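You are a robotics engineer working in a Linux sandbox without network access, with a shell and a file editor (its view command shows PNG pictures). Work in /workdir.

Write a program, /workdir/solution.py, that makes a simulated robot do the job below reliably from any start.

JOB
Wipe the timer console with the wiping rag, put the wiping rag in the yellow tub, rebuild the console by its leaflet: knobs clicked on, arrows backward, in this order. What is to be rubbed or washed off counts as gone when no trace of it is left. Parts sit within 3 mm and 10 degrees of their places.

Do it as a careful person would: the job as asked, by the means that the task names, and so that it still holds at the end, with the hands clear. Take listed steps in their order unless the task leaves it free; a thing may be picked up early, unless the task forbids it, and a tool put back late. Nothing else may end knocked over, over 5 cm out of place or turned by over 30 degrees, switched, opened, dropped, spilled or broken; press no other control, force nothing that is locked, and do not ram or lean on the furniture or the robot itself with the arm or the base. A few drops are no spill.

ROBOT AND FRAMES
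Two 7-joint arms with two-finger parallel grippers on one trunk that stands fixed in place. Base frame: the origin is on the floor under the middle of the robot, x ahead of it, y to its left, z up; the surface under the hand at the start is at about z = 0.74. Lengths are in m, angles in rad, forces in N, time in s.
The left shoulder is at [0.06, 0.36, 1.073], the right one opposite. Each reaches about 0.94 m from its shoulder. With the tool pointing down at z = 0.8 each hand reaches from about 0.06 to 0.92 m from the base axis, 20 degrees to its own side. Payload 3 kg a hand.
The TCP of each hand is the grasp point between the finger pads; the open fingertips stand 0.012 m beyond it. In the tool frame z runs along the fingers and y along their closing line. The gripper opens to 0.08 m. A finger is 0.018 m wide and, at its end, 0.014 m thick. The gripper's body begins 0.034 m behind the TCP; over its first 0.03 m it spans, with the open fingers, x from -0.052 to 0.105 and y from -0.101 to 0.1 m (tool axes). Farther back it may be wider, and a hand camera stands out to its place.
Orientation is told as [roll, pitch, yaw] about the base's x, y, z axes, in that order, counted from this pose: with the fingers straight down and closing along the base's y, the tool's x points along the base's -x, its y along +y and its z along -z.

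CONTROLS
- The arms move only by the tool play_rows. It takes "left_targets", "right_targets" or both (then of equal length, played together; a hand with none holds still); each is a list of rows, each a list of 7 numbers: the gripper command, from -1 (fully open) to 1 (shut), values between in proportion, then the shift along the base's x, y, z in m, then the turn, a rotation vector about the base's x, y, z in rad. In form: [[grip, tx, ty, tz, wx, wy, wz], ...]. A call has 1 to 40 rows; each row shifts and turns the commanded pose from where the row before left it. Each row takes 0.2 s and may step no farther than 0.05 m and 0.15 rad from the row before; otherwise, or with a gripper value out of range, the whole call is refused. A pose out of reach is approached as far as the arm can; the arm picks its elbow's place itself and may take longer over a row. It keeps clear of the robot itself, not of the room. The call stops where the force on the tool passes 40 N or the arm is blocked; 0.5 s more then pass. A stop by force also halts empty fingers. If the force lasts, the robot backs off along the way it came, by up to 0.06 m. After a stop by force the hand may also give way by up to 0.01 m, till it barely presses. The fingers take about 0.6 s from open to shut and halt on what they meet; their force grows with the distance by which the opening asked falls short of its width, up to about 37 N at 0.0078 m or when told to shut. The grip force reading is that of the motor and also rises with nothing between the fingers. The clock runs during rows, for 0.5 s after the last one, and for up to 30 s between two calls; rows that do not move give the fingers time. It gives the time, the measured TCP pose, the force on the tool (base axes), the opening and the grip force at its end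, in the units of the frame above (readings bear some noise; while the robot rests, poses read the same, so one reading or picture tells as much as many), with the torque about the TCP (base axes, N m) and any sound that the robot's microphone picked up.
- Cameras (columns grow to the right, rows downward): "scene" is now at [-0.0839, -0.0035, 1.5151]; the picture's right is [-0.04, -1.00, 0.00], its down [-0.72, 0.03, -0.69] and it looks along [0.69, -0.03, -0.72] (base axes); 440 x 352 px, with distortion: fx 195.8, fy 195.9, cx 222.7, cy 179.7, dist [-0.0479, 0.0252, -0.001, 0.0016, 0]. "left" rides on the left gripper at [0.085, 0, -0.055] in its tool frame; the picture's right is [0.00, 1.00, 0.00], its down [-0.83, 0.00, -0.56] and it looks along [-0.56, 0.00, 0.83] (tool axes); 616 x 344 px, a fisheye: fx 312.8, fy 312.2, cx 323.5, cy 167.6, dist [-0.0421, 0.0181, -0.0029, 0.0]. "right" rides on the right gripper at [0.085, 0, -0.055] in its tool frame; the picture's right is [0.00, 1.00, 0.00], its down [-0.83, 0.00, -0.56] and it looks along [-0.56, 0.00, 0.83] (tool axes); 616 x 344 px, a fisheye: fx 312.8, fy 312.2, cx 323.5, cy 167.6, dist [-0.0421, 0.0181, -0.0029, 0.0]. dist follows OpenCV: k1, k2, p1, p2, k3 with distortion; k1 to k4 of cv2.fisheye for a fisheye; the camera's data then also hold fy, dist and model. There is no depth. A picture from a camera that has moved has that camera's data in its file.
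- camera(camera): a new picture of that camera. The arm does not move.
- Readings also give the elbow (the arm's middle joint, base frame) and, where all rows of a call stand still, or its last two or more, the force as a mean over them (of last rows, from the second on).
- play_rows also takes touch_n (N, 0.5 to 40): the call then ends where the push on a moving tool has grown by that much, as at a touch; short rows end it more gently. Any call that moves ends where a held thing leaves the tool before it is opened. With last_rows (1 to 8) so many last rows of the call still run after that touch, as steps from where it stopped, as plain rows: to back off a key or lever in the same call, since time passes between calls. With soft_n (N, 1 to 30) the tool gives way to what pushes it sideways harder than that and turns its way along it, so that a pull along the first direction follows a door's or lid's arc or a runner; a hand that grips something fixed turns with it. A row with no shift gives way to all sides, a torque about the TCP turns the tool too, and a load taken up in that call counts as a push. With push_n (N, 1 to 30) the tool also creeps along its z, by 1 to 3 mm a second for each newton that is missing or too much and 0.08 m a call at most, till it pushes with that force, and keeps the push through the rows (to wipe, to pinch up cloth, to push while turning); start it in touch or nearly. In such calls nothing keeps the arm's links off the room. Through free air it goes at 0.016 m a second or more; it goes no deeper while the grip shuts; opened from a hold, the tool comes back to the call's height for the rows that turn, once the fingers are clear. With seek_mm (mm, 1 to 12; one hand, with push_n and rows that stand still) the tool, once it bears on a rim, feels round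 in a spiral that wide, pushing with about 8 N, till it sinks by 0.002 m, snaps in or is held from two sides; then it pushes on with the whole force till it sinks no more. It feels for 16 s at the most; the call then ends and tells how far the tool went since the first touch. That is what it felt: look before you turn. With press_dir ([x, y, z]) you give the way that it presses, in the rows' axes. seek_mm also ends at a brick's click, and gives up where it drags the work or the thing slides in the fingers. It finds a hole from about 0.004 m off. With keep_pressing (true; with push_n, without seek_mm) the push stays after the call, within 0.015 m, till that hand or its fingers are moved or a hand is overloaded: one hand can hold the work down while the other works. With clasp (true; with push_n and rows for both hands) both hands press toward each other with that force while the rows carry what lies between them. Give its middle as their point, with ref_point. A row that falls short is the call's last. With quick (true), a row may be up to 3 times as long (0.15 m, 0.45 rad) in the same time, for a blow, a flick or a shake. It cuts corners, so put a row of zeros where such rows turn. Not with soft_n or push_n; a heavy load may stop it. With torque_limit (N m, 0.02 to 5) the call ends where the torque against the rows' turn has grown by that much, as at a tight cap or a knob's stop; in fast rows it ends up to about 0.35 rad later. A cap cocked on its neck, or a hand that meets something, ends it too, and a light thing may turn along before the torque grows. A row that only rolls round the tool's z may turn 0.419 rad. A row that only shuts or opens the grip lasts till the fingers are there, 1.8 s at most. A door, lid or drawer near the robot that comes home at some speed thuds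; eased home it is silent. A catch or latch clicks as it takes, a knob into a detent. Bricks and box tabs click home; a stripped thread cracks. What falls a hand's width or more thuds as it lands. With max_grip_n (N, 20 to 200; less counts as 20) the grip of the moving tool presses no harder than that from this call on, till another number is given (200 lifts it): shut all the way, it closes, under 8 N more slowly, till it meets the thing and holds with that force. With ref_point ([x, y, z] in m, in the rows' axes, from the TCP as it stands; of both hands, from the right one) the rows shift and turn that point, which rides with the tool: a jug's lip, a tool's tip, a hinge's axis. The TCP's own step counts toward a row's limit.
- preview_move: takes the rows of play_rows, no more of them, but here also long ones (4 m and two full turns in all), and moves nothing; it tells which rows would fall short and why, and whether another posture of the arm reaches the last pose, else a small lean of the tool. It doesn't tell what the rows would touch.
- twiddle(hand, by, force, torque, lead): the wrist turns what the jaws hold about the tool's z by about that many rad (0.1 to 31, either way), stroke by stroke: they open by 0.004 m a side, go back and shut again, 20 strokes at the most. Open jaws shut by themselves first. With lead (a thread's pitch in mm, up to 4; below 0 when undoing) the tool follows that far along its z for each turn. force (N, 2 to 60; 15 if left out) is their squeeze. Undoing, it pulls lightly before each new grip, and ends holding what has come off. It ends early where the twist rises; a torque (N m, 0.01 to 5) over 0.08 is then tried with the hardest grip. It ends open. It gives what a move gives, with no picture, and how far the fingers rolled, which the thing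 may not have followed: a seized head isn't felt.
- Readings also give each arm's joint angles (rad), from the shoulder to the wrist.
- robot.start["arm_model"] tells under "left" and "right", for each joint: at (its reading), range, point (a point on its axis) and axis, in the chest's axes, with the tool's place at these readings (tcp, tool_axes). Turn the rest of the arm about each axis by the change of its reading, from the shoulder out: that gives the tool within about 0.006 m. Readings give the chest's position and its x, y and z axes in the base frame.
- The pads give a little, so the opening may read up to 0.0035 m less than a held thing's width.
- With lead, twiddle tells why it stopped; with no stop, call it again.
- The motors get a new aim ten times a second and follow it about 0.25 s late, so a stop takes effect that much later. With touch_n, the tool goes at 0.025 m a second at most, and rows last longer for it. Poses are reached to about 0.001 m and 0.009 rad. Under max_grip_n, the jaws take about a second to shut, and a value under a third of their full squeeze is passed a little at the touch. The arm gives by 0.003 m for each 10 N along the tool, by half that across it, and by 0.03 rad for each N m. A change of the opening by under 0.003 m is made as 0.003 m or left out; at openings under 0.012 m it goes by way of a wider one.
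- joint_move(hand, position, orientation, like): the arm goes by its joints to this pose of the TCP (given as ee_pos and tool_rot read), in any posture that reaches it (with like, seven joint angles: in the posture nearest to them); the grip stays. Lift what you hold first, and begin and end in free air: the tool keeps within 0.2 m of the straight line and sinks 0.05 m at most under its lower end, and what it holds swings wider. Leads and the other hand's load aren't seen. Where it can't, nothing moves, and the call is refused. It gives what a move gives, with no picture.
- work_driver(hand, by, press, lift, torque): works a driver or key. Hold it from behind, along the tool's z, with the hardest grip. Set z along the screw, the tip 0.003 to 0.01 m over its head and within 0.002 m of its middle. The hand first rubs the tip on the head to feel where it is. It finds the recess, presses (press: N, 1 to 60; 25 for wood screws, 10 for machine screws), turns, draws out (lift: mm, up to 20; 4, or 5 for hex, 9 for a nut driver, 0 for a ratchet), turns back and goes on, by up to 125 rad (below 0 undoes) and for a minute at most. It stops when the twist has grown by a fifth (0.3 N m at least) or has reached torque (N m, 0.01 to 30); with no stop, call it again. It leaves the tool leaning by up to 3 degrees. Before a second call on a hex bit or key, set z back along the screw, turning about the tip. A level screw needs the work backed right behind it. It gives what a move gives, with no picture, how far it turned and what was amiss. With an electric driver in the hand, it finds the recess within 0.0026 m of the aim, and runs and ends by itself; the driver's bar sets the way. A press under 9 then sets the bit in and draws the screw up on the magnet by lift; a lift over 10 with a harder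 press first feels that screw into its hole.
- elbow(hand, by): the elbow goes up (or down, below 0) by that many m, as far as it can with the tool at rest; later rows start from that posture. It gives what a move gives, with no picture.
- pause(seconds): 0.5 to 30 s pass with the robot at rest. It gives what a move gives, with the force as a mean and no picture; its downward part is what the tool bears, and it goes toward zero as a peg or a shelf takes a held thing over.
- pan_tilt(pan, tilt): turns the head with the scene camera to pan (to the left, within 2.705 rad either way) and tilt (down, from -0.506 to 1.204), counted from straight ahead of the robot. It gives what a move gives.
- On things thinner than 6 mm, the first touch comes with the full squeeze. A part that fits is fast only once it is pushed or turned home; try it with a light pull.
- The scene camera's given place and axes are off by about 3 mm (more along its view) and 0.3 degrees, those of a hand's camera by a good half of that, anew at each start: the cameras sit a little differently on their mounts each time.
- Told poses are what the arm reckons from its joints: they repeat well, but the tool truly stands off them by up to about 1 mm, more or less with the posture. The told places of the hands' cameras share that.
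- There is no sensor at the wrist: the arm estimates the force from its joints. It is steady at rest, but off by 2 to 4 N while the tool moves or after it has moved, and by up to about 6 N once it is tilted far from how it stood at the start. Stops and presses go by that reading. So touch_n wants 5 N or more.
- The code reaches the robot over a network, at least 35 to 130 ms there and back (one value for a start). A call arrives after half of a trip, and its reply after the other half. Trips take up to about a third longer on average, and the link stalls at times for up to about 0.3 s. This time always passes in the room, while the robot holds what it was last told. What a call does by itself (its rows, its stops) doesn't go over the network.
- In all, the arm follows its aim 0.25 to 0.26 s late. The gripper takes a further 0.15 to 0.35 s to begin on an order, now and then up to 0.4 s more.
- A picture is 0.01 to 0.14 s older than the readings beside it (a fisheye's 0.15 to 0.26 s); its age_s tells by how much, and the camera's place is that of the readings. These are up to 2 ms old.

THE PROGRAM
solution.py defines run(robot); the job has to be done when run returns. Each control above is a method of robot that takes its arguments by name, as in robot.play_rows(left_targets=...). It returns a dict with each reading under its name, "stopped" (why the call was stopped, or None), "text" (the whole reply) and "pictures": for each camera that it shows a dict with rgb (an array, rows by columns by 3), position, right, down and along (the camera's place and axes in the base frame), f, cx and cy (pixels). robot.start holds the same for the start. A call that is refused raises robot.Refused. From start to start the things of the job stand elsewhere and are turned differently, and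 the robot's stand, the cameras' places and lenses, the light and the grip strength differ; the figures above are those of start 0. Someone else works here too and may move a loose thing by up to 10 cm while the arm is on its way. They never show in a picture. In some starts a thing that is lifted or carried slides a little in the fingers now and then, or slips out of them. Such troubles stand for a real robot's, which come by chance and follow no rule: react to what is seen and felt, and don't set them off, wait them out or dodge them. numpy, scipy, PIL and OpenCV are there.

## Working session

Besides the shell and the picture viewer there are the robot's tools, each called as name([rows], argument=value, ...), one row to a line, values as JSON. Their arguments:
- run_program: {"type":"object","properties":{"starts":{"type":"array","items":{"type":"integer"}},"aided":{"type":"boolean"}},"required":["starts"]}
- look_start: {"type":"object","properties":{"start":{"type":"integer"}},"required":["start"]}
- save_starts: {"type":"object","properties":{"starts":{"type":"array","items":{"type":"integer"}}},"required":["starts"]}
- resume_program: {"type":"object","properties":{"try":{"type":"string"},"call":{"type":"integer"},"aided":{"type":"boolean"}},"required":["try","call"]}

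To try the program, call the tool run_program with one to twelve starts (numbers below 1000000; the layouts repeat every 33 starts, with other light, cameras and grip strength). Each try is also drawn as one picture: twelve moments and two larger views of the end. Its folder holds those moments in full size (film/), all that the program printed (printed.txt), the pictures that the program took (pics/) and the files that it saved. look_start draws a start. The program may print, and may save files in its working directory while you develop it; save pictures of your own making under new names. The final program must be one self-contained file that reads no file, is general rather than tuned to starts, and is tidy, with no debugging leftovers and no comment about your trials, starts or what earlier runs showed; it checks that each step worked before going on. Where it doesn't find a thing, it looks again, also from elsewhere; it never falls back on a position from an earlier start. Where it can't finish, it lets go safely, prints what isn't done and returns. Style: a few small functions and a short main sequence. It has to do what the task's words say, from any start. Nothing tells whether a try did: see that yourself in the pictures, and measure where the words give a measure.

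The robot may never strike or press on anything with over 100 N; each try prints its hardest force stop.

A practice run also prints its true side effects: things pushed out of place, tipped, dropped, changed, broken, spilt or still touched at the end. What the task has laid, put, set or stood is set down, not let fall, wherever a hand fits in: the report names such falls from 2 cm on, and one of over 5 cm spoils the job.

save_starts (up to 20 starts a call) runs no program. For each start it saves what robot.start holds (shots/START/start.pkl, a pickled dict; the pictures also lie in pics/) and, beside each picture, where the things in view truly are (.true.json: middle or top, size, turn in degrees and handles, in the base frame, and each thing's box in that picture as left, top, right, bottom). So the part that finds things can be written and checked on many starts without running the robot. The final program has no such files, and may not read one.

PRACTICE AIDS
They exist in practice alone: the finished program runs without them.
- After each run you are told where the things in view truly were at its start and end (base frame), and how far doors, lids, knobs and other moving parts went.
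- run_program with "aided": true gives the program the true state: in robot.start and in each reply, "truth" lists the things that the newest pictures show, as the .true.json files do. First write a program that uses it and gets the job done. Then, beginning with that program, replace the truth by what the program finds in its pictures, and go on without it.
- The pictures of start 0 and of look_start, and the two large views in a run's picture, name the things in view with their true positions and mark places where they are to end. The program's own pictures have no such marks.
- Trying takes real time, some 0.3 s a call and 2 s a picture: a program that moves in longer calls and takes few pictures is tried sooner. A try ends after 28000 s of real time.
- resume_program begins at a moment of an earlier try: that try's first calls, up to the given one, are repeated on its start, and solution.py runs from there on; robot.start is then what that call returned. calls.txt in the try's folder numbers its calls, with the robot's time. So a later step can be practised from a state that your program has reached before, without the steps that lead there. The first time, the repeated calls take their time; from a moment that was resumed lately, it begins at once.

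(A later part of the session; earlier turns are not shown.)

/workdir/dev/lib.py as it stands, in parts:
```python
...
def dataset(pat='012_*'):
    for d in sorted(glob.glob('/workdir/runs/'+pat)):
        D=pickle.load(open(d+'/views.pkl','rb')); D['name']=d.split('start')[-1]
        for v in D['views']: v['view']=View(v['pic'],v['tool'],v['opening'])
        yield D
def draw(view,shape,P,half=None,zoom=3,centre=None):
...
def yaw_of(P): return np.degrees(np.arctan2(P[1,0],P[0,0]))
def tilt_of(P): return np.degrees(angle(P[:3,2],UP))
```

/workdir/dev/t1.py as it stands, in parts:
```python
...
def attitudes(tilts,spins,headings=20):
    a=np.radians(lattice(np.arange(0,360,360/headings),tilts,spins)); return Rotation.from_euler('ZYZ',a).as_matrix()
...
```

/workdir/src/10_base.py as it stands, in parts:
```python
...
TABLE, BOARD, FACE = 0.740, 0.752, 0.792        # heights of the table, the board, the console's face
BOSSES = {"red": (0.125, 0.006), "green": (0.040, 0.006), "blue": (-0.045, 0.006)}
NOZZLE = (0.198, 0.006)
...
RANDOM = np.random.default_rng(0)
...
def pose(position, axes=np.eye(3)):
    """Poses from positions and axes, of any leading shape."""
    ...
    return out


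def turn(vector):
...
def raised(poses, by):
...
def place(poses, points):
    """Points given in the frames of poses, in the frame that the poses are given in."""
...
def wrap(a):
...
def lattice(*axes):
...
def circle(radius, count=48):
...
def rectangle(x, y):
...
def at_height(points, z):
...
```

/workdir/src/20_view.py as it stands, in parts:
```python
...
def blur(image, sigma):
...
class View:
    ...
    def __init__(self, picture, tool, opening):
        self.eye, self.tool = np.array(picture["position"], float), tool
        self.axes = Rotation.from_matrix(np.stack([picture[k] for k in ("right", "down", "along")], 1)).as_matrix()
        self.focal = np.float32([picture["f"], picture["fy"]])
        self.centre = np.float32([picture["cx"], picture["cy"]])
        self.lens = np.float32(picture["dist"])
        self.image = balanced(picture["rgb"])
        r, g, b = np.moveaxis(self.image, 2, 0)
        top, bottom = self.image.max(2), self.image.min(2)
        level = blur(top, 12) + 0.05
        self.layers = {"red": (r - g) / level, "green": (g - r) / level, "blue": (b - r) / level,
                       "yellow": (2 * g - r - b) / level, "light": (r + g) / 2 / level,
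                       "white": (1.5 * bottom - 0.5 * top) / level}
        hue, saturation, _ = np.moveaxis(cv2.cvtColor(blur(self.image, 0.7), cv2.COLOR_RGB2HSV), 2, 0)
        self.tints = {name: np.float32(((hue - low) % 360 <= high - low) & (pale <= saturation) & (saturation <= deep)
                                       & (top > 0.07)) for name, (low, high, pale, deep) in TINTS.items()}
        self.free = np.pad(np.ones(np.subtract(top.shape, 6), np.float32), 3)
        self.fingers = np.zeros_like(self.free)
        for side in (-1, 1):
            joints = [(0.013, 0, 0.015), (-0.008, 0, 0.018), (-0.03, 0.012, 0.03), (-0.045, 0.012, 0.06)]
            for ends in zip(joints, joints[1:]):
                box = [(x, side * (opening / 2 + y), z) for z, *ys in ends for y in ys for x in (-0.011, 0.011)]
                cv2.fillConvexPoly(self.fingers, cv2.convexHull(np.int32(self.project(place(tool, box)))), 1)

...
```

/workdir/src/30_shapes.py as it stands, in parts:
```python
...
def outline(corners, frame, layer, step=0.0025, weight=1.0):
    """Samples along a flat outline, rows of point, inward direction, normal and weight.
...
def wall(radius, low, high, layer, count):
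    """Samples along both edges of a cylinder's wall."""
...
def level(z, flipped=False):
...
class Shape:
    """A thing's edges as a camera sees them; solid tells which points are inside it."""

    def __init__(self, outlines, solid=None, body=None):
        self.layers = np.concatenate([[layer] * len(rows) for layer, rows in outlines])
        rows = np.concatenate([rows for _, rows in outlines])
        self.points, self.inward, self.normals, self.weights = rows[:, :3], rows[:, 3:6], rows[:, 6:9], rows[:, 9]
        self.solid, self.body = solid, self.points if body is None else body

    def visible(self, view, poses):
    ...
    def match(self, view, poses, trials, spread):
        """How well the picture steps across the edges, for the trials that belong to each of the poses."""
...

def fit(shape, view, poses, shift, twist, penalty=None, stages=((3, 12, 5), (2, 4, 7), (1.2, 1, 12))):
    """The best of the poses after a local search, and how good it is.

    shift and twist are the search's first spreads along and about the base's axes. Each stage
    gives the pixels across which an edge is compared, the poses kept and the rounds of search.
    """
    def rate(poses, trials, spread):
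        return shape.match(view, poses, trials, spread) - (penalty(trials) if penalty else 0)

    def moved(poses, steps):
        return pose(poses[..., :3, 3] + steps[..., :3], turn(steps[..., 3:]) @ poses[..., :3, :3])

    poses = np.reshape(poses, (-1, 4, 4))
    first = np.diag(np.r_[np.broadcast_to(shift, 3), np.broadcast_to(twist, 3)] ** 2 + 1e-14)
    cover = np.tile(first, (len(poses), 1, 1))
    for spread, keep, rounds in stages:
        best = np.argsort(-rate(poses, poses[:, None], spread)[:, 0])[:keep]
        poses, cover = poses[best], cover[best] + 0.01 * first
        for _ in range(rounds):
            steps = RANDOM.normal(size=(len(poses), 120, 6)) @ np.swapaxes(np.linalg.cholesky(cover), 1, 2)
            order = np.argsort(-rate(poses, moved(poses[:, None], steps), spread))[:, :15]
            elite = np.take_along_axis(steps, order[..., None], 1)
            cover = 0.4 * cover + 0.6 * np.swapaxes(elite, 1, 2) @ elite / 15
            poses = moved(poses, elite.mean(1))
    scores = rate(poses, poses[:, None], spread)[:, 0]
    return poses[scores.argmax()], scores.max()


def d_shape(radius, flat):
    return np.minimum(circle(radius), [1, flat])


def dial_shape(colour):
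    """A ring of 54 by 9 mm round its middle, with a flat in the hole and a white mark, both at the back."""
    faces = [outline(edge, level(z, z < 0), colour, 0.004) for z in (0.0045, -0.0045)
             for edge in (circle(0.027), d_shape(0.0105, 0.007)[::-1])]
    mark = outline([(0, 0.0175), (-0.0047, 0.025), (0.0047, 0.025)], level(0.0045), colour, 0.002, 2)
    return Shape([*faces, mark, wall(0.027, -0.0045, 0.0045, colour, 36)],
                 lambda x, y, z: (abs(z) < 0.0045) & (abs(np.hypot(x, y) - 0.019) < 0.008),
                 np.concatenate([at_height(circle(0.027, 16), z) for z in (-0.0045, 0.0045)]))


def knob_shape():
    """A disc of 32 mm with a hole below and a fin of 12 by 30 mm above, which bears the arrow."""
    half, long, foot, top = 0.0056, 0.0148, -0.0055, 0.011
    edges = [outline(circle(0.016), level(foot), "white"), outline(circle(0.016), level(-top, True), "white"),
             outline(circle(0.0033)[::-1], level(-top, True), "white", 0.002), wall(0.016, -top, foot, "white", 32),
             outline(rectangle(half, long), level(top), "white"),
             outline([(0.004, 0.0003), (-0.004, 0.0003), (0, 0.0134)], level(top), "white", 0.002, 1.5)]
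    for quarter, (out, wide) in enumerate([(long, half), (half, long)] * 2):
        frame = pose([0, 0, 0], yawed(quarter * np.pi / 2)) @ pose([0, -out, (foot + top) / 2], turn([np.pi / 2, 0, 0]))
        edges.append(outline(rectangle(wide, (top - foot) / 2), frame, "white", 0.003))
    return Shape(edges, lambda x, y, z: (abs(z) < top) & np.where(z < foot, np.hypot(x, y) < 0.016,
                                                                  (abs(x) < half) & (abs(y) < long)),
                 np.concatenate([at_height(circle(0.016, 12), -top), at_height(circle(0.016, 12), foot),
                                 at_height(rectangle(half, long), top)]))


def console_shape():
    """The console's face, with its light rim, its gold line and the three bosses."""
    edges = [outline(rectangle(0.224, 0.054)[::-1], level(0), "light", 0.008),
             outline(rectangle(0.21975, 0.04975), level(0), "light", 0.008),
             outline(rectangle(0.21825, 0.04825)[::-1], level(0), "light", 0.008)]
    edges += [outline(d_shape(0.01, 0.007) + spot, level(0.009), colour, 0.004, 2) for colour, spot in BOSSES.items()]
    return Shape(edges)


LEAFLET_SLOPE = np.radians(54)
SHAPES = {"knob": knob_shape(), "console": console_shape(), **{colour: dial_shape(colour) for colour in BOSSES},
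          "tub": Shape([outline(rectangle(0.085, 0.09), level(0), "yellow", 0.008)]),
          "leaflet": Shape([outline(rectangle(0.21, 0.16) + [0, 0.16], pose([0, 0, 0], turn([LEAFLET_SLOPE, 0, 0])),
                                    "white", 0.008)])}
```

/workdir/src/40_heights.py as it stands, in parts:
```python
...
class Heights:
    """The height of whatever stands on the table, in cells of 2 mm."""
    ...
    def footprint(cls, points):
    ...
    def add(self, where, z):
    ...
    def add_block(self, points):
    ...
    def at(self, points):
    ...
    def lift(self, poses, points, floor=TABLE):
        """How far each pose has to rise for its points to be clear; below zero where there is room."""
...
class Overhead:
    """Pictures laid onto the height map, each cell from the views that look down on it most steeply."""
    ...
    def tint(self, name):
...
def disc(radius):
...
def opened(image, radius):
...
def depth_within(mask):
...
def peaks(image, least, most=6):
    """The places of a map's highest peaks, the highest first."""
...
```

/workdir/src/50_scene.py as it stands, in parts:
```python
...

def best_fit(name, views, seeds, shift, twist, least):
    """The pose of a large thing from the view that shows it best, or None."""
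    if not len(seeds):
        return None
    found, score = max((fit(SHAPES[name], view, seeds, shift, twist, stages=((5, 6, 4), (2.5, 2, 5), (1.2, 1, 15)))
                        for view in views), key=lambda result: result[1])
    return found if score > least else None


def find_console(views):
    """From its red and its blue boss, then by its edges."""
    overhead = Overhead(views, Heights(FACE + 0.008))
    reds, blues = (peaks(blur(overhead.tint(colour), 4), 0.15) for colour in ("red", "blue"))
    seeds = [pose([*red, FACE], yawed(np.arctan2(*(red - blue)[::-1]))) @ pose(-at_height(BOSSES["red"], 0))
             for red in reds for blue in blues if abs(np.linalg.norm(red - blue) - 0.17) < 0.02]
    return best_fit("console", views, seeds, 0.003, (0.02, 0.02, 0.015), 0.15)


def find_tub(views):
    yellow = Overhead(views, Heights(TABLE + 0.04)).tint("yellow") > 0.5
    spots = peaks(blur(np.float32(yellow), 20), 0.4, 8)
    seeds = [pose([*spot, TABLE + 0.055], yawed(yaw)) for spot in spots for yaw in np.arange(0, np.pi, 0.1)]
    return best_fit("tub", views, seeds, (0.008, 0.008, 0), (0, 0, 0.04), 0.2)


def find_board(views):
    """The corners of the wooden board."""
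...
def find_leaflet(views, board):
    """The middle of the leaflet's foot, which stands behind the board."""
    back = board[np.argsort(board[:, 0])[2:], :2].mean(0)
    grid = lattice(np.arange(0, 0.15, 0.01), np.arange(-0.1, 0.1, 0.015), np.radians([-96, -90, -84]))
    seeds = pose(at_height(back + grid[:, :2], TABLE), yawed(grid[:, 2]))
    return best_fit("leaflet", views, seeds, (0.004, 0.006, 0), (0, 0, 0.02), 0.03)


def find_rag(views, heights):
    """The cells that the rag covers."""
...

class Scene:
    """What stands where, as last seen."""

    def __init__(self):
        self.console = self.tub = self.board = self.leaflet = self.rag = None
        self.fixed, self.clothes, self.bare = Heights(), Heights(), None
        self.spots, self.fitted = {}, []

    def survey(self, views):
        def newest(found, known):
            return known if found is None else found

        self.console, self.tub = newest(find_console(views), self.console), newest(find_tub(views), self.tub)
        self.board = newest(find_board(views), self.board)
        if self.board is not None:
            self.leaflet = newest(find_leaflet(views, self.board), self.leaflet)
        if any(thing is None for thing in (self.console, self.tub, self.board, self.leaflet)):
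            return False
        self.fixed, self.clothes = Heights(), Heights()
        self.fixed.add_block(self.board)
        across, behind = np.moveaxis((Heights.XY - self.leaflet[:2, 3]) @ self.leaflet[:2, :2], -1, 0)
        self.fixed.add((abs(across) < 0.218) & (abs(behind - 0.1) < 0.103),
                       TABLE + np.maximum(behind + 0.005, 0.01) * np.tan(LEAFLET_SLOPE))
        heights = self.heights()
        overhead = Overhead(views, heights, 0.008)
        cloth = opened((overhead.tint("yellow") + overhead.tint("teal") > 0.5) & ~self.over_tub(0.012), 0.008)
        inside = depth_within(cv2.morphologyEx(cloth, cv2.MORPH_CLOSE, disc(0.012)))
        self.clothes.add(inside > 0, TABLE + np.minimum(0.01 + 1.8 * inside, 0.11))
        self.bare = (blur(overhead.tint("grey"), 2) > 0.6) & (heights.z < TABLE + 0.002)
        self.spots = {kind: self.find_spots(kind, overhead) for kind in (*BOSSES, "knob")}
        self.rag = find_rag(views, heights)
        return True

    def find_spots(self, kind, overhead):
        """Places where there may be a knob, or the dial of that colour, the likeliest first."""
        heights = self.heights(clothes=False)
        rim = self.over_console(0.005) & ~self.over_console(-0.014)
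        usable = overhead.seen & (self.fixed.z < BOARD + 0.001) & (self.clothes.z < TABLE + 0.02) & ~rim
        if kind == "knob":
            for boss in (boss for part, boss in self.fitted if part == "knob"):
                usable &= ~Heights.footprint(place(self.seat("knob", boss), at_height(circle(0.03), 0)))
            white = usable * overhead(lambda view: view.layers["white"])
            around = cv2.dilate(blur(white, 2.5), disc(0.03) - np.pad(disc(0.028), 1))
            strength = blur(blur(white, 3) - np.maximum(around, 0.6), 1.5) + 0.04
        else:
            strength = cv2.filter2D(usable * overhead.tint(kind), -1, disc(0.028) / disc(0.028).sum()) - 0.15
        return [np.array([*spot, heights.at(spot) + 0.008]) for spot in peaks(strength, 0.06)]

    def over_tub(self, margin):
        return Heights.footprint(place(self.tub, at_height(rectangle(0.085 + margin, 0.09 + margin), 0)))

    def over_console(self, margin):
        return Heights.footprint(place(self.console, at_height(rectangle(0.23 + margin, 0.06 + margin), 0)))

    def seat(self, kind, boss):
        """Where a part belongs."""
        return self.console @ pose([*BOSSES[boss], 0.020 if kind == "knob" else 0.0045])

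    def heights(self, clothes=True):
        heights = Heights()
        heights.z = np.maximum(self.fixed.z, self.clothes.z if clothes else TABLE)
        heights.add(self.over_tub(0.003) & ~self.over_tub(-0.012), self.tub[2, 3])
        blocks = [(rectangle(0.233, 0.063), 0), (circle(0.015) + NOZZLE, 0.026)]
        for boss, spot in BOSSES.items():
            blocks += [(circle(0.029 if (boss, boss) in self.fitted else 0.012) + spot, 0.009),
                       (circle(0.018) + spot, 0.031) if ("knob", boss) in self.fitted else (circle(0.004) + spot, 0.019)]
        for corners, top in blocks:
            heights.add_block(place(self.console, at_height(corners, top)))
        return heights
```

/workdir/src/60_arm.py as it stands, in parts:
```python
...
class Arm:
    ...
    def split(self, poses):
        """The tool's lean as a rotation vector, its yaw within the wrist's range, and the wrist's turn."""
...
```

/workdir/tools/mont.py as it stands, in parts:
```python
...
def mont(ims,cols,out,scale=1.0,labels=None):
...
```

```bash
cd /workdir; python3 - <<'E'
s=open('src/20_view.py').read()
s=s.replace("level = blur(top, 12) + 0.05","level = blur(top, 5 / max(self.eye[2] - BOARD, 0.14)) + 0.05")
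open('src/20_view.py','w').write(s)

s=open('src/30_shapes.py').read()
a=s.index('def fit(shape'); b=s.index('def d_shape')
s=s[:a]+'''def fit(shape, view, poses, shift, twist, penalty=None, stages=((3, 8, 5), (2, 3, 6), (1.2, 1, 14))):
    """The best of the poses after a local search, and its score.

    shift and twist are the search's first spreads along and about the base's axes. Each stage
    gives the pixels across which an edge is compared, the poses kept and the rounds of search.
    """
    def rate(trials):
        return shape.match(view, poses, trials, spread) - (penalty(trials) if penalty else 0)

    def moved(start, steps):
        return pose(start[..., :3, 3] + steps[..., :3], turn(steps[..., 3:]) @ start[..., :3, :3])

    poses, spread = np.reshape(poses, (-1, 4, 4)), stages[0][0]
    first = np.diag(np.r_[np.broadcast_to(shift, 3), np.broadcast_to(twist, 3)] ** 2 + 1e-14)
    nudges = np.r_[np.zeros((1, 3)), at_height(circle(1.2, 6), 0)] * np.sqrt(first.diagonal()[:3])
    trials = pose(poses[:, None, :3, 3] + nudges, poses[:, None, :3, :3])
    poses, cover = trials[np.arange(len(poses)), rate(trials).argmax(1)], np.tile(first, (len(poses), 1, 1))
    for spread, keep, rounds in stages:
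        best = np.argsort(-rate(poses[:, None])[:, 0])[:keep]
        poses, cover = poses[best], cover[best] + 0.01 * first
        for _ in range(rounds):
            steps = RANDOM.normal(size=(len(poses), 100, 6)) @ np.swapaxes(np.linalg.cholesky(cover), 1, 2)
            steps *= np.linspace(0.3, 1.2, 100)[:, None]
            elite = np.take_along_axis(steps, np.argsort(-rate(moved(poses[:, None], steps)))[:, :10, None], 1)
            cover = 0.5 * cover + np.swapaxes(elite, 1, 2) @ elite / 10
            poses = moved(poses, elite.mean(1))
    scores = rate(poses[:, None])[:, 0]
    return poses[scores.argmax()], scores.max()


'''+s[b:]
s=s.replace('''def console_shape():
    """The console's face, with its light rim, its gold line and the three bosses."""''','''def console_shape(dials=()):
    """The console's face, with its light rim, its gold line and the bosses, or the dials that are on them."""''')
s=s.replace('''    edges += [outline(d_shape(0.01, 0.007) + spot, level(0.009), colour, 0.004, 2) for colour, spot in BOSSES.items()]
''','''    edges += [outline((circle(0.027) if colour in dials else d_shape(0.01, 0.0065)) + spot, level(0.009), colour, 0.003, 2)
              for colour, spot in BOSSES.items()]
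''')
s=s.replace('''SHAPES = {"knob": knob_shape(), "console": console_shape(), **''','''SHAPES = {"knob": knob_shape(), **''')
s=s.replace('''LEAFLET_SLOPE =''','''def attitudes(tilts, spins, headings):
    return Rotation.from_euler("ZYZ", lattice(np.arange(0, 360, 360 / headings), tilts, spins), degrees=True).as_matrix()


STANDING = np.concatenate([attitudes([0], [0], 36), attitudes([18, 34], range(0, 360, 15), 10)])
LYING = np.concatenate([attitudes([92], [90, 270], 36), attitudes([122], [0, 180], 36), attitudes([180], [0], 36),
                        attitudes([70, 105, 155], range(0, 360, 45), 12)])
LEAFLET_SLOPE =''')
open('src/30_shapes.py','w').write(s)

s=open('src/50_scene.py').read()
s=s.replace('def best_fit(name, views,','def best_fit(shape, views,').replace('fit(SHAPES[name], view','fit(shape, view')
s=s.replace('best_fit("tub"','best_fit(SHAPES["tub"]').replace('best_fit("leaflet"','best_fit(SHAPES["leaflet"]')
s=s.replace('def find_console(views):','def find_console(views, dials):').replace('best_fit("console"','best_fit(console_shape(dials)')
s=s.replace('peaks(blur(overhead.tint(colour), 4), 0.15)','peaks(blur(overhead.tint(colour), 8 if colour in dials else 4), 0.15)')
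a=s.index('class Scene:')
s=s[:a]+'''class Scene:
    """What stands where, as last seen."""

    def __init__(self):
        self.console = self.tub = self.board = self.leaflet = self.rag = self.bare = None
        self.fixed, self.clothes = Heights(), Heights()
        self.spots, self.dials, self.knobs = {}, [], []     # loose parts; the bosses that have their dial, their knob

    def survey(self, views):
        """Take in pictures of the whole table. Tells whether the large things are all known."""
        def newest(found, known):
            return known if found is None else found

        self.console = newest(find_console(views, self.dials), self.console)
        self.tub, self.board = newest(find_tub(views), self.tub), newest(find_board(views), self.board)
        if self.board is not None:
            self.leaflet = newest(find_leaflet(views, self.board), self.leaflet)
        if any(thing is None for thing in (self.console, self.tub, self.board, self.leaflet)):
            return False
        self.fixed, self.clothes = Heights(), Heights()
        self.fixed.add_block(self.board)
        across, behind = np.moveaxis((Heights.XY - self.leaflet[:2, 3]) @ self.leaflet[:2, :2], -1, 0)
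        self.fixed.add((abs(across) < 0.215) & (abs(behind - 0.1) < 0.103),
                       TABLE + np.maximum(behind + 0.003, 0.01) * np.tan(LEAFLET_SLOPE))
        heights = self.heights()
        overhead = Overhead(views, heights, 0.008)
        cloth = opened((overhead.tint("yellow") + overhead.tint("teal") > 0.5) & ~self.over_tub(0.012), 0.008)
        inside = depth_within(cv2.morphologyEx(cloth, cv2.MORPH_CLOSE, disc(0.012)))
        self.clothes.add(inside > 0, TABLE + np.minimum(0.01 + 1.8 * inside, 0.11))
        self.bare = (blur(overhead.tint("grey"), 2) > 0.6) & (heights.z < TABLE + 0.002)
        self.spots = {kind: self.find_spots(kind, overhead) for kind in (*BOSSES, "knob")}
        self.rag = find_rag(views, heights)
        return True

    def over_tub(self, margin):
        return Heights.footprint(place(self.tub, at_height(rectangle(0.085 + margin, 0.09 + margin), 0)))

    def over_console(self, margin):
        return Heights.footprint(place(self.console, at_height(rectangle(0.23 + margin, 0.06 + margin), 0)))

    def seat(self, kind, boss):
        """Where a part belongs."""
        return self.console @ pose([*BOSSES[boss], 0.020 if kind == "knob" else 0.0045])

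    def heights(self):
        """The height map of the rigid things that stay where they are."""
        heights = Heights()
        heights.z = self.fixed.z
        if self.tub is not None:
            heights.add(self.over_tub(0) & ~self.over_tub(-0.012), self.tub[2, 3])
        if self.console is not None:
            face = FACE + (self.console[2, 3] - FACE) - (Heights.XY - self.console[:2, 3]) @ self.console[:2, 2]
            heights.add(self.over_console(0), face)
            bumps = [(NOZZLE, 0.014, 0.026)]
            for boss, spot in BOSSES.items():
                bumps += [(spot, 0.027 if boss in self.dials else 0.01, 0.009),
                          (spot, 0.016, 0.031) if boss in self.knobs else (spot, 0.003, 0.019)]
            for spot, radius, top in bumps:
                heights.add_block(place(self.console, at_height(circle(radius) + spot, top)))
        return heights

    def obstacles(self, but=None, clothes=True):
        """The height map that a hand has to clear, with the loose parts, save one at the place but."""
        heights = self.heights()
        heights.add(clothes, self.clothes.z)
        if self.console is not None:
            heights.add(self.over_console(0.012), BOARD + 0.014)
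        for kind, spots in self.spots.items():
            loose, radius = (3 - len(self.knobs), 0.018) if kind == "knob" else (kind not in self.dials, 0.027)
            for spot in spots[:loose]:
                if but is None or np.linalg.norm(spot[:2] - but[:2]) > 0.025:
                    heights.add_block(spot + at_height(circle(radius), 0.02 if kind == "knob" else 0.01))
        heights.z = cv2.dilate(heights.z, disc(0.004))
        return heights

    def free_place(self):
        """The middle of the widest patch of bare table near the robot."""
        room = np.minimum(depth_within(self.bare & (self.obstacles().z < TABLE + 0.002)), 0.11)
        room -= 0.1 * np.linalg.norm(Heights.XY - [0.46, -0.1], axis=-1)
        return at_height(Heights.XY[np.unravel_index(room.argmax(), room.shape)], TABLE)

    def find_spots(self, kind, overhead):
        """Places where there may be a knob, or the dial of that colour, the likeliest first."""
        rim = self.over_console(0.005) & ~self.over_console(-0.014)
        usable = overhead.seen & (self.fixed.z < BOARD + 0.001) & (self.clothes.z < TABLE + 0.02) & ~rim
        if kind == "knob":
            for boss in self.knobs:
                usable &= ~Heights.footprint(place(self.seat(kind, boss), at_height(circle(0.03), 0)))
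            white = usable * overhead(lambda view: view.layers["white"])
            around = cv2.dilate(blur(white, 2.5), disc(0.03) - np.pad(disc(0.028), 1))
            strength = blur(blur(white, 3) - np.maximum(around, 0.6), 1.5) + 0.04
            strength[self.over_console(0)] *= 0.5
        else:
            strength = cv2.filter2D(usable * overhead.tint(kind), -1, disc(0.028) / disc(0.028).sum()) - 0.15
        heights, in_reach = self.heights(), abs(Heights.XY[..., 0] - 0.63) < 0.35
        return [at_height(spot, heights.at(spot) + 0.008) for spot in peaks(strength * in_reach, 0.06)]

    def locate(self, kind, view, near):
        """The pose of the part that rests at or near a place, from a close view, or None."""
        shape, heights = SHAPES[kind], self.heights()

        def unsupported(trials):
            gap = np.maximum(heights.lift(trials, shape.body * [0.7, 0.7, 1]), Heights().lift(trials, shape.body))
            return 0.004 * (np.maximum(abs(gap) - 0.002, 0) / 0.002)

        spots = self.find_spots(kind, Overhead([view], heights, 0.008))
        for spot in sorted(spots, key=lambda spot: np.linalg.norm(spot - near))[:2]:
            seeds = [pose(spot, axes) for axes in (STANDING, LYING)]
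            found, score = max((fit(shape, view, raised(group, heights.lift(group, shape.body * [0.7, 0.7, 1])), 0.003, 0.1,
                                    unsupported, ((5, 30, 3), (3, 8, 5), (2, 3, 6), (1.2, 1, 14))) for group in seeds),
                               key=lambda result: result[1])
            self.last = found, score
            if score > shape.least:
                return found
        return None


'''
s=s.replace("FACE + (self.console[2, 3] - FACE) - ","self.console[2, 3] - ")
open('src/50_scene.py','w').write(s)
s=open('src/30_shapes.py').read()
s=s.replace("def __init__(self, outlines, solid=None, body=None):","def __init__(self, outlines, least, solid=None, body=None):")
s=s.replace("        self.solid, self.body = solid, self.points if body is None else body","        self.least, self.solid, self.body = least, solid, body")
s=s.replace('''"""A thing's edges as a camera sees them; solid tells which points are inside it."""''','''"""A thing's edges. least is the score from which it counts as seen; solid tells which points are inside it."""''')
s=s.replace("wall(0.027, -0.0045, 0.0045, colour, 36)],","wall(0.027, -0.0045, 0.0045, colour, 36)], 0.08,")
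s=s.replace("return Shape(edges, lambda x, y, z: (abs(z) < top)","return Shape(edges, 0.05, lambda x, y, z: (abs(z) < top)")
s=s.replace("    return Shape(edges)\n","    return Shape(edges, 0.1)\n").replace('"yellow", 0.008)]),','"yellow", 0.008)], 0.2),').replace('"white", 0.008)])}','"white", 0.008)], 0.03)}')
open('src/30_shapes.py','w').write(s)
s=open('src/50_scene.py').read()
s=s.replace("shift, twist, least):","shift, twist):").replace("score > least else","score > shape.least else")
s=s.replace("(0.02, 0.02, 0.015), 0.15)","(0.02, 0.02, 0.015))").replace("(0, 0, 0.04), 0.2)","(0, 0, 0.04))").replace("(0, 0, 0.02), 0.03)","(0, 0, 0.02))")
s=s.replace("Heights().lift(trials, shape.body))","TABLE - place(trials, shape.body)[..., 2].min(-1))")
open('src/50_scene.py','w').write(s)
E
cd dev; cat > t6.py <<'E'
from lib import *
ims=[];lab=[];SC={}
for D in dataset():
    S=Scene(); S.survey([v['view'] for v in D['views'][:5]]); SC[D['name']]=S
    out=[]
    for i,v in enumerate(D['views']):
        if v['tag']=='survey': continue
        c=np.array(v['tag'][1]); tr=sorted([t for t in v['truth'] if t['name']==v['tag'][0]],key=lambda t:np.linalg.norm(np.array(t['centre'])-c))[0]
        kind='knob' if 'knob' in tr['name'] else tr['name'].split()[0]
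        t0=time.time(); S.last=(None,0); P=S.locate(kind,v['view'],c); dt=time.time()-t0
        if P is None: print(D['name'],i,'NONE',S.last[1],np.array(tr['centre'])-c); continue
        e=(P[:3,3]-tr['centre'])*1000; ey=np.degrees(wrap(np.radians(yaw_of(P)-tr['yaw']))); et=tilt_of(P)-tr['tilt']
        out.append(round(S.last[1],2))
        if np.abs(e).max()>3.5 or abs(ey)>5 or abs(et)>6: print(D['name'],i,kind,'err',np.round(e,1),'yaw %.0f tilt %.0f/%.0f q %.3f t %.1f'%(ey,tilt_of(P),tr['tilt'],S.last[1],dt))
        ims.append(draw(v['view'],SHAPES[kind],P,60,1)); lab.append(f"{D['name']}.{i}")
    print(D['name'],*out,'t %.1f'%dt)
mont(ims,14,'/workdir/v/p.png',1,lab); pickle.dump(SC,open('sc.pkl','wb'))
E
python3 t6.py
```

```text
38 0.14 0.11 0.15 0.15 0.13 0.13 0.23 0.2 0.18 t 1.1
39 0.16 0.14 0.14 0.11 0.19 0.15 0.13 0.22 0.2 t 0.9
50 5 knob err [-7.8  2.  -1.4] yaw -1 tilt 1/0 q 0.162 t 1.4
50 0.16 0.15 0.16 0.15 0.21 0.16 0.17 0.23 0.2 t 0.9
54 0.16 0.15 0.17 0.15 0.2 0.17 0.14 0.21 0.17 t 0.9
58 0.16 0.15 0.15 0.16 0.21 0.17 0.17 0.23 0.21 t 0.9
62 5 knob err [1.6 0.1 3.1] yaw -6 tilt 33/37 q 0.141 t 1.3
62 10 knob err [-1.   1.1  3.9] yaw 0 tilt 78/92 q 0.076 t 1.3
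62 11 knob err [-2.   0.   1.3] yaw -69 tilt 94/92 q 0.065 t 1.6
62 0.14 0.14 0.16 0.17 0.2 0.08 0.06 0.2 0.19 t 0.8
64 9 red err [ 1.7  3.6 -1.3] yaw -0 tilt 0/0 q 0.212 t 1.0
64 12 blue err [ 0.9  4.9 -1.4] yaw -0 tilt 0/0 q 0.224 t 0.9
64 0.16 0.16 0.16 0.15 0.21 0.17 0.16 0.22 0.21 t 1.0
66 10 knob err [ 0.2 -1.2 -1.7] yaw 176 tilt 124/122 q 0.117 t 1.7
66 11 knob err [ 2.1 -4.4  5.9] yaw -29 tilt 44/122 q 0.050 t 1.7
66 0.17 0.14 0.15 0.14 0.21 0.12 0.05 0.2 0.24 t 0.9
```

```bash
cd /workdir && ls -la . src dev tools runs && wc -l src/*.py && cat src/10_base.py src/20_view.py
```

```text
.:
total 52
drwxr-xr-x 10 agent agent  4096 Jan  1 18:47 .
drwxr-xr-x 22 root  root   4096 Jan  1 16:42 ..
drwxr-xr-x  2 agent agent  4096 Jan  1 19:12 dev
drwxr-xr-x  2 agent agent  4096 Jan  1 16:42 pics
drwxr-xr-x 19 agent agent  4096 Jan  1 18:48 runs
drwxr-xr-x 35 agent agent  4096 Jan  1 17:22 shots
-rw-r--r--  1 agent agent 11812 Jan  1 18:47 solution.py
drwxr-xr-x  2 agent agent  4096 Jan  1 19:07 src
drwxr-xr-x  3 agent agent  4096 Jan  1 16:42 start0
drwxr-xr-x  2 agent agent  4096 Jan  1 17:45 tools
drwxr-xr-x  2 agent agent  4096 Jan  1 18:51 v

dev:
total 29968
drwxr-xr-x  2 agent agent     4096 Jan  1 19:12 .
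drwxr-xr-x 10 agent agent     4096 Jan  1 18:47 ..
-rw-r--r--  1 agent agent     1743 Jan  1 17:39 base.py
-rw-r--r--  1 agent agent     1458 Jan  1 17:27 e2.py
-rw-r--r--  1 agent agent     1037 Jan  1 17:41 e3.py
-rw-r--r--  1 agent agent     2086 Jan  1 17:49 e4.py
-rw-r--r--  1 agent agent      859 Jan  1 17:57 e5.py
-rw-r--r--  1 agent agent      882 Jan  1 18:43 e6.py
-rw-r--r--  1 agent agent     2781 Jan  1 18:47 e7.py
-rw-r--r--  1 agent agent     7322 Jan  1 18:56 kp.pkl
-rw-r--r--  1 agent agent     1299 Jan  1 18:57 lib.py
-rw-r--r--  1 agent agent 30612770 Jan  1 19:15 sc.pkl
-rw-r--r--  1 agent agent     1642 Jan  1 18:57 t1.py
-rw-r--r--  1 agent agent     2134 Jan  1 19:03 t2.py
-rw-r--r--  1 agent agent     1540 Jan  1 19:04 t3.py
-rw-r--r--  1 agent agent     1569 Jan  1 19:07 t4.py
-rw-r--r--  1 agent agent      487 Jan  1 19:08 t5.py
-rw-r--r--  1 agent agent     1168 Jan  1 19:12 t6.py

runs:
total 76
drwxr-xr-x 19 agent agent 4096 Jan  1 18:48 .
drwxr-xr-x 10 agent agent 4096 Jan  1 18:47 ..
drwxr-xr-x  3 agent agent 4096 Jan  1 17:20 002_start1
drwxr-xr-x  4 agent agent 4096 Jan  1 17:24 004_start0
drwxr-xr-x  4 agent agent 4096 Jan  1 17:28 005_start0
drwxr-xr-x  4 agent agent 4096 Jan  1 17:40 006_start0
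drwxr-xr-x  4 agent agent 4096 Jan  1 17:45 007_start0
drwxr-xr-x  4 agent agent 4096 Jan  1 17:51 008_start0
drwxr-xr-x  4 agent agent 4096 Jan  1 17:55 009_start0
drwxr-xr-x  4 agent agent 4096 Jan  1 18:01 010_start0
drwxr-xr-x  4 agent agent 4096 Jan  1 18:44 011_start33
drwxr-xr-x  4 agent agent 4096 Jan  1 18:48 012_start38
drwxr-xr-x  4 agent agent 4096 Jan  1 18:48 012_start39
drwxr-xr-x  4 agent agent 4096 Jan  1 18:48 012_start50
drwxr-xr-x  4 agent agent 4096 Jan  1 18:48 012_start54
drwxr-xr-x  4 agent agent 4096 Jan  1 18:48 012_start58
drwxr-xr-x  4 agent agent 4096 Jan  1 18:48 012_start62
drwxr-xr-x  4 agent agent 4096 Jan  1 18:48 012_start64
drwxr-xr-x  4 agent agent 4096 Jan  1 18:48 012_start66

src:
total 56
drwxr-xr-x  2 agent agent 4096 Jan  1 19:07 .
drwxr-xr-x 10 agent agent 4096 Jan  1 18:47 ..
-rw-r--r--  1 agent agent 2432 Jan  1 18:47 10_base.py
-rw-r--r--  1 agent agent 4128 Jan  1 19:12 20_view.py
-rw-r--r--  1 agent agent 8627 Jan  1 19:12 30_shapes.py
-rw-r--r--  1 agent agent 3358 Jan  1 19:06 40_heights.py
-rw-r--r--  1 agent agent 9025 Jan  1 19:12 50_scene.py
-rw-r--r--  1 agent agent 5199 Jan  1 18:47 60_arm.py

tools:
total 28
drwxr-xr-x  2 agent agent 4096 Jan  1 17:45 .
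drwxr-xr-x 10 agent agent 4096 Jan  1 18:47 ..
-rw-r--r--  1 agent agent 1964 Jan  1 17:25 cam.py
-rw-r--r--  1 agent agent  824 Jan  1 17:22 mont.py
-rw-r--r--  1 agent agent  765 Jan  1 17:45 pics.py
-rw-r--r--  1 agent agent  985 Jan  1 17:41 plane.py
-rw-r--r--  1 agent agent  611 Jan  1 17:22 truth.py
   78 src/10_base.py
   76 src/20_view.py
  149 src/30_shapes.py
   82 src/40_heights.py
  167 src/50_scene.py
  100 src/60_arm.py
  652 total
"""Wipe the timer console, put the rag in the tub, then fit the three dials and the three knobs.

Poses are 4 x 4 matrices in the base frame. The frame of a part or of the console has z up
and y toward its back, which is where the arrows have to point.
"""
import itertools

import cv2
import numpy as np
from scipy.spatial.transform import Rotation

TABLE, BOARD, FACE = 0.740, 0.752, 0.792        # heights of the table, the board, the console's face
BOSSES = {"red": (0.125, 0.006), "green": (0.040, 0.006), "blue": (-0.045, 0.006)}
NOZZLE = (0.198, 0.006)
OPEN_END = (-0.214, -0.088, 0.045)              # the console's flat, dusty end: x from, x to, half width
DOWN = np.diag([-1.0, 1.0, -1.0])               # the tool's axes with the fingers straight down
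UP = np.array([0.0, 0.0, 1.0])
RANDOM = np.random.default_rng(0)


class Failed(Exception):
    """A step that cannot be finished."""


# ---------------------------------------------------------------- geometry

def pose(position, axes=np.eye(3)):
    """Poses from positions and axes, of any leading shape."""
    position = np.asarray(position, float)
    out = np.zeros(np.broadcast_shapes(position.shape[:-1], axes.shape[:-2]) + (4, 4))
    out[..., :3, :3], out[..., :3, 3], out[..., 3, 3] = axes, position, 1
    return out


def turn(vector):
    vector = np.asarray(vector, float)
    return Rotation.from_rotvec(vector.reshape(-1, 3)).as_matrix().reshape(vector.shape + (3,))


def yawed(angle):
    return turn(np.multiply.outer(angle, UP))


def raised(poses, by):
    return pose(poses[..., :3, 3] + np.multiply.outer(by, UP), poses[..., :3, :3])


def place(poses, points):
    """Points given in the frames of poses, in the frame that the poses are given in."""
    return np.asarray(points) @ np.swapaxes(poses[..., :3, :3], -1, -2) + poses[..., None, :3, 3]


def angle(a, b):
    return np.arccos(np.clip(np.sum(a * b, -1), -1, 1))


def wrap(a):
    return (a + np.pi) % (2 * np.pi) - np.pi


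def lattice(*axes):
    return np.array(list(itertools.product(*axes)))


def circle(radius, count=48):
    a = np.linspace(0, 2 * np.pi, count, endpoint=False)
    return radius * np.stack([np.cos(a), np.sin(a)], 1)


def rectangle(x, y):
    return np.array([[x, -y], [x, y], [-x, y], [-x, -y]])


def at_height(points, z):
    points = np.asarray(points, float)
    return np.concatenate([points, np.broadcast_to(z, points.shape[:-1])[..., None]], -1)


# ---------------------------------------------------------------- pictures

TINTS = {"red": (-25, 13, 0.38, 1), "wood": (22, 37, 0.3, 0.62), "yellow": (38, 62, 0.45, 1),
         "green": (105, 160, 0.28, 1), "teal": (170, 200, 0.35, 1), "rag": (203, 220, 0.33, 0.64),
         "blue": (214, 234, 0.53, 1), "grey": (-30, 330, 0, 0.13)}      # hue from, to; saturation from, to


def blur(image, sigma):
    return cv2.GaussianBlur(image, (0, 0), sigma)


def sample(image, pixels):
    """The image's values at pixels (column, row) of any leading shape."""
    flat = np.asarray(pixels, np.float32).reshape(-1, 2)
    padded = np.zeros((len(flat) // 1024 + 1, 1024, 2), np.float32)
    padded.reshape(-1, 2)[:len(flat)] = flat
    values = cv2.remap(image, padded, None, cv2.INTER_LINEAR, borderMode=cv2.BORDER_REPLICATE)
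    return values.reshape(-1, *image.shape[2:])[:len(flat)].reshape(pixels.shape[:-1] + image.shape[2:])


def balanced(rgb):
    """The picture with its colour cast taken out, judged by its bright, nearly grey pixels."""
    image = rgb.astype(np.float32) / 255
    for tolerance in (0.3, 0.15):
        top, bottom = image.max(2), image.min(2)
        grey = (bottom > (1 - tolerance) * top) & (top > 0.2) & (rgb.max(2) < 250)
        if grey.any():
            cast = np.median(image[grey] / image[grey].mean(1, keepdims=True), 0)
            image = image / cast
    return image


class View:
    """A picture of a hand's fisheye camera, with the tool's pose and opening at that moment."""

    def __init__(self, picture, tool, opening):
        self.eye, self.tool = np.array(picture["position"], float), tool
        self.axes = Rotation.from_matrix(np.stack([picture[k] for k in ("right", "down", "along")], 1)).as_matrix()
        self.focal = np.float32([picture["f"], picture["fy"]])
        self.centre = np.float32([picture["cx"], picture["cy"]])
        self.lens = np.float32(picture["dist"])
        self.image = balanced(picture["rgb"])
        r, g, b = np.moveaxis(self.image, 2, 0)
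        top, bottom = self.image.max(2), self.image.min(2)
        level = blur(top, 5 / max(self.eye[2] - BOARD, 0.14)) + 0.05
        self.layers = {"red": (r - g) / level, "green": (g - r) / level, "blue": (b - r) / level,
                       "yellow": (2 * g - r - b) / level, "light": (r + g) / 2 / level,
                       "white": (1.5 * bottom - 0.5 * top) / level}
        hue, saturation, _ = np.moveaxis(cv2.cvtColor(blur(self.image, 0.7), cv2.COLOR_RGB2HSV), 2, 0)
        self.tints = {name: np.float32(((hue - low) % 360 <= high - low) & (pale <= saturation) & (saturation <= deep)
                                       & (top > 0.07)) for name, (low, high, pale, deep) in TINTS.items()}
        self.free = np.pad(np.ones(np.subtract(top.shape, 6), np.float32), 3)
        self.fingers = np.zeros_like(self.free)
        for side in (-1, 1):
            joints = [(0.013, 0, 0.015), (-0.008, 0, 0.018), (-0.03, 0.012, 0.03), (-0.045, 0.012, 0.06)]
            for ends in zip(joints, joints[1:]):
                box = [(x, side * (opening / 2 + y), z) for z, *ys in ends for y in ys for x in (-0.011, 0.011)]
                cv2.fillConvexPoly(self.fingers, cv2.convexHull(np.int32(self.project(place(tool, box)))), 1)

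    def pixels(self, local):
        x, y, z = np.moveaxis(np.asarray(local, np.float32), -1, 0)
        radius = np.sqrt(x * x + y * y) + np.float32(1e-9)
        theta = np.arctan2(radius, z)
        square, k = theta * theta, self.lens
        scale = theta / radius * (1 + square * (k[0] + square * (k[1] + square * (k[2] + square * k[3]))))
        return np.stack([x * scale * self.focal[0] + self.centre[0], y * scale * self.focal[1] + self.centre[1]], -1)

    def project(self, points):
        return self.pixels((points - self.eye) @ self.axes)

    def shows(self, points):
        """1 for points that are within the picture and not behind a finger."""
        ahead = (points - self.eye) @ self.axes[:, 2] > 0.4 * np.linalg.norm(points - self.eye, axis=-1)
        return ahead * sample(self.free * (1 - self.fingers), self.project(points))
```

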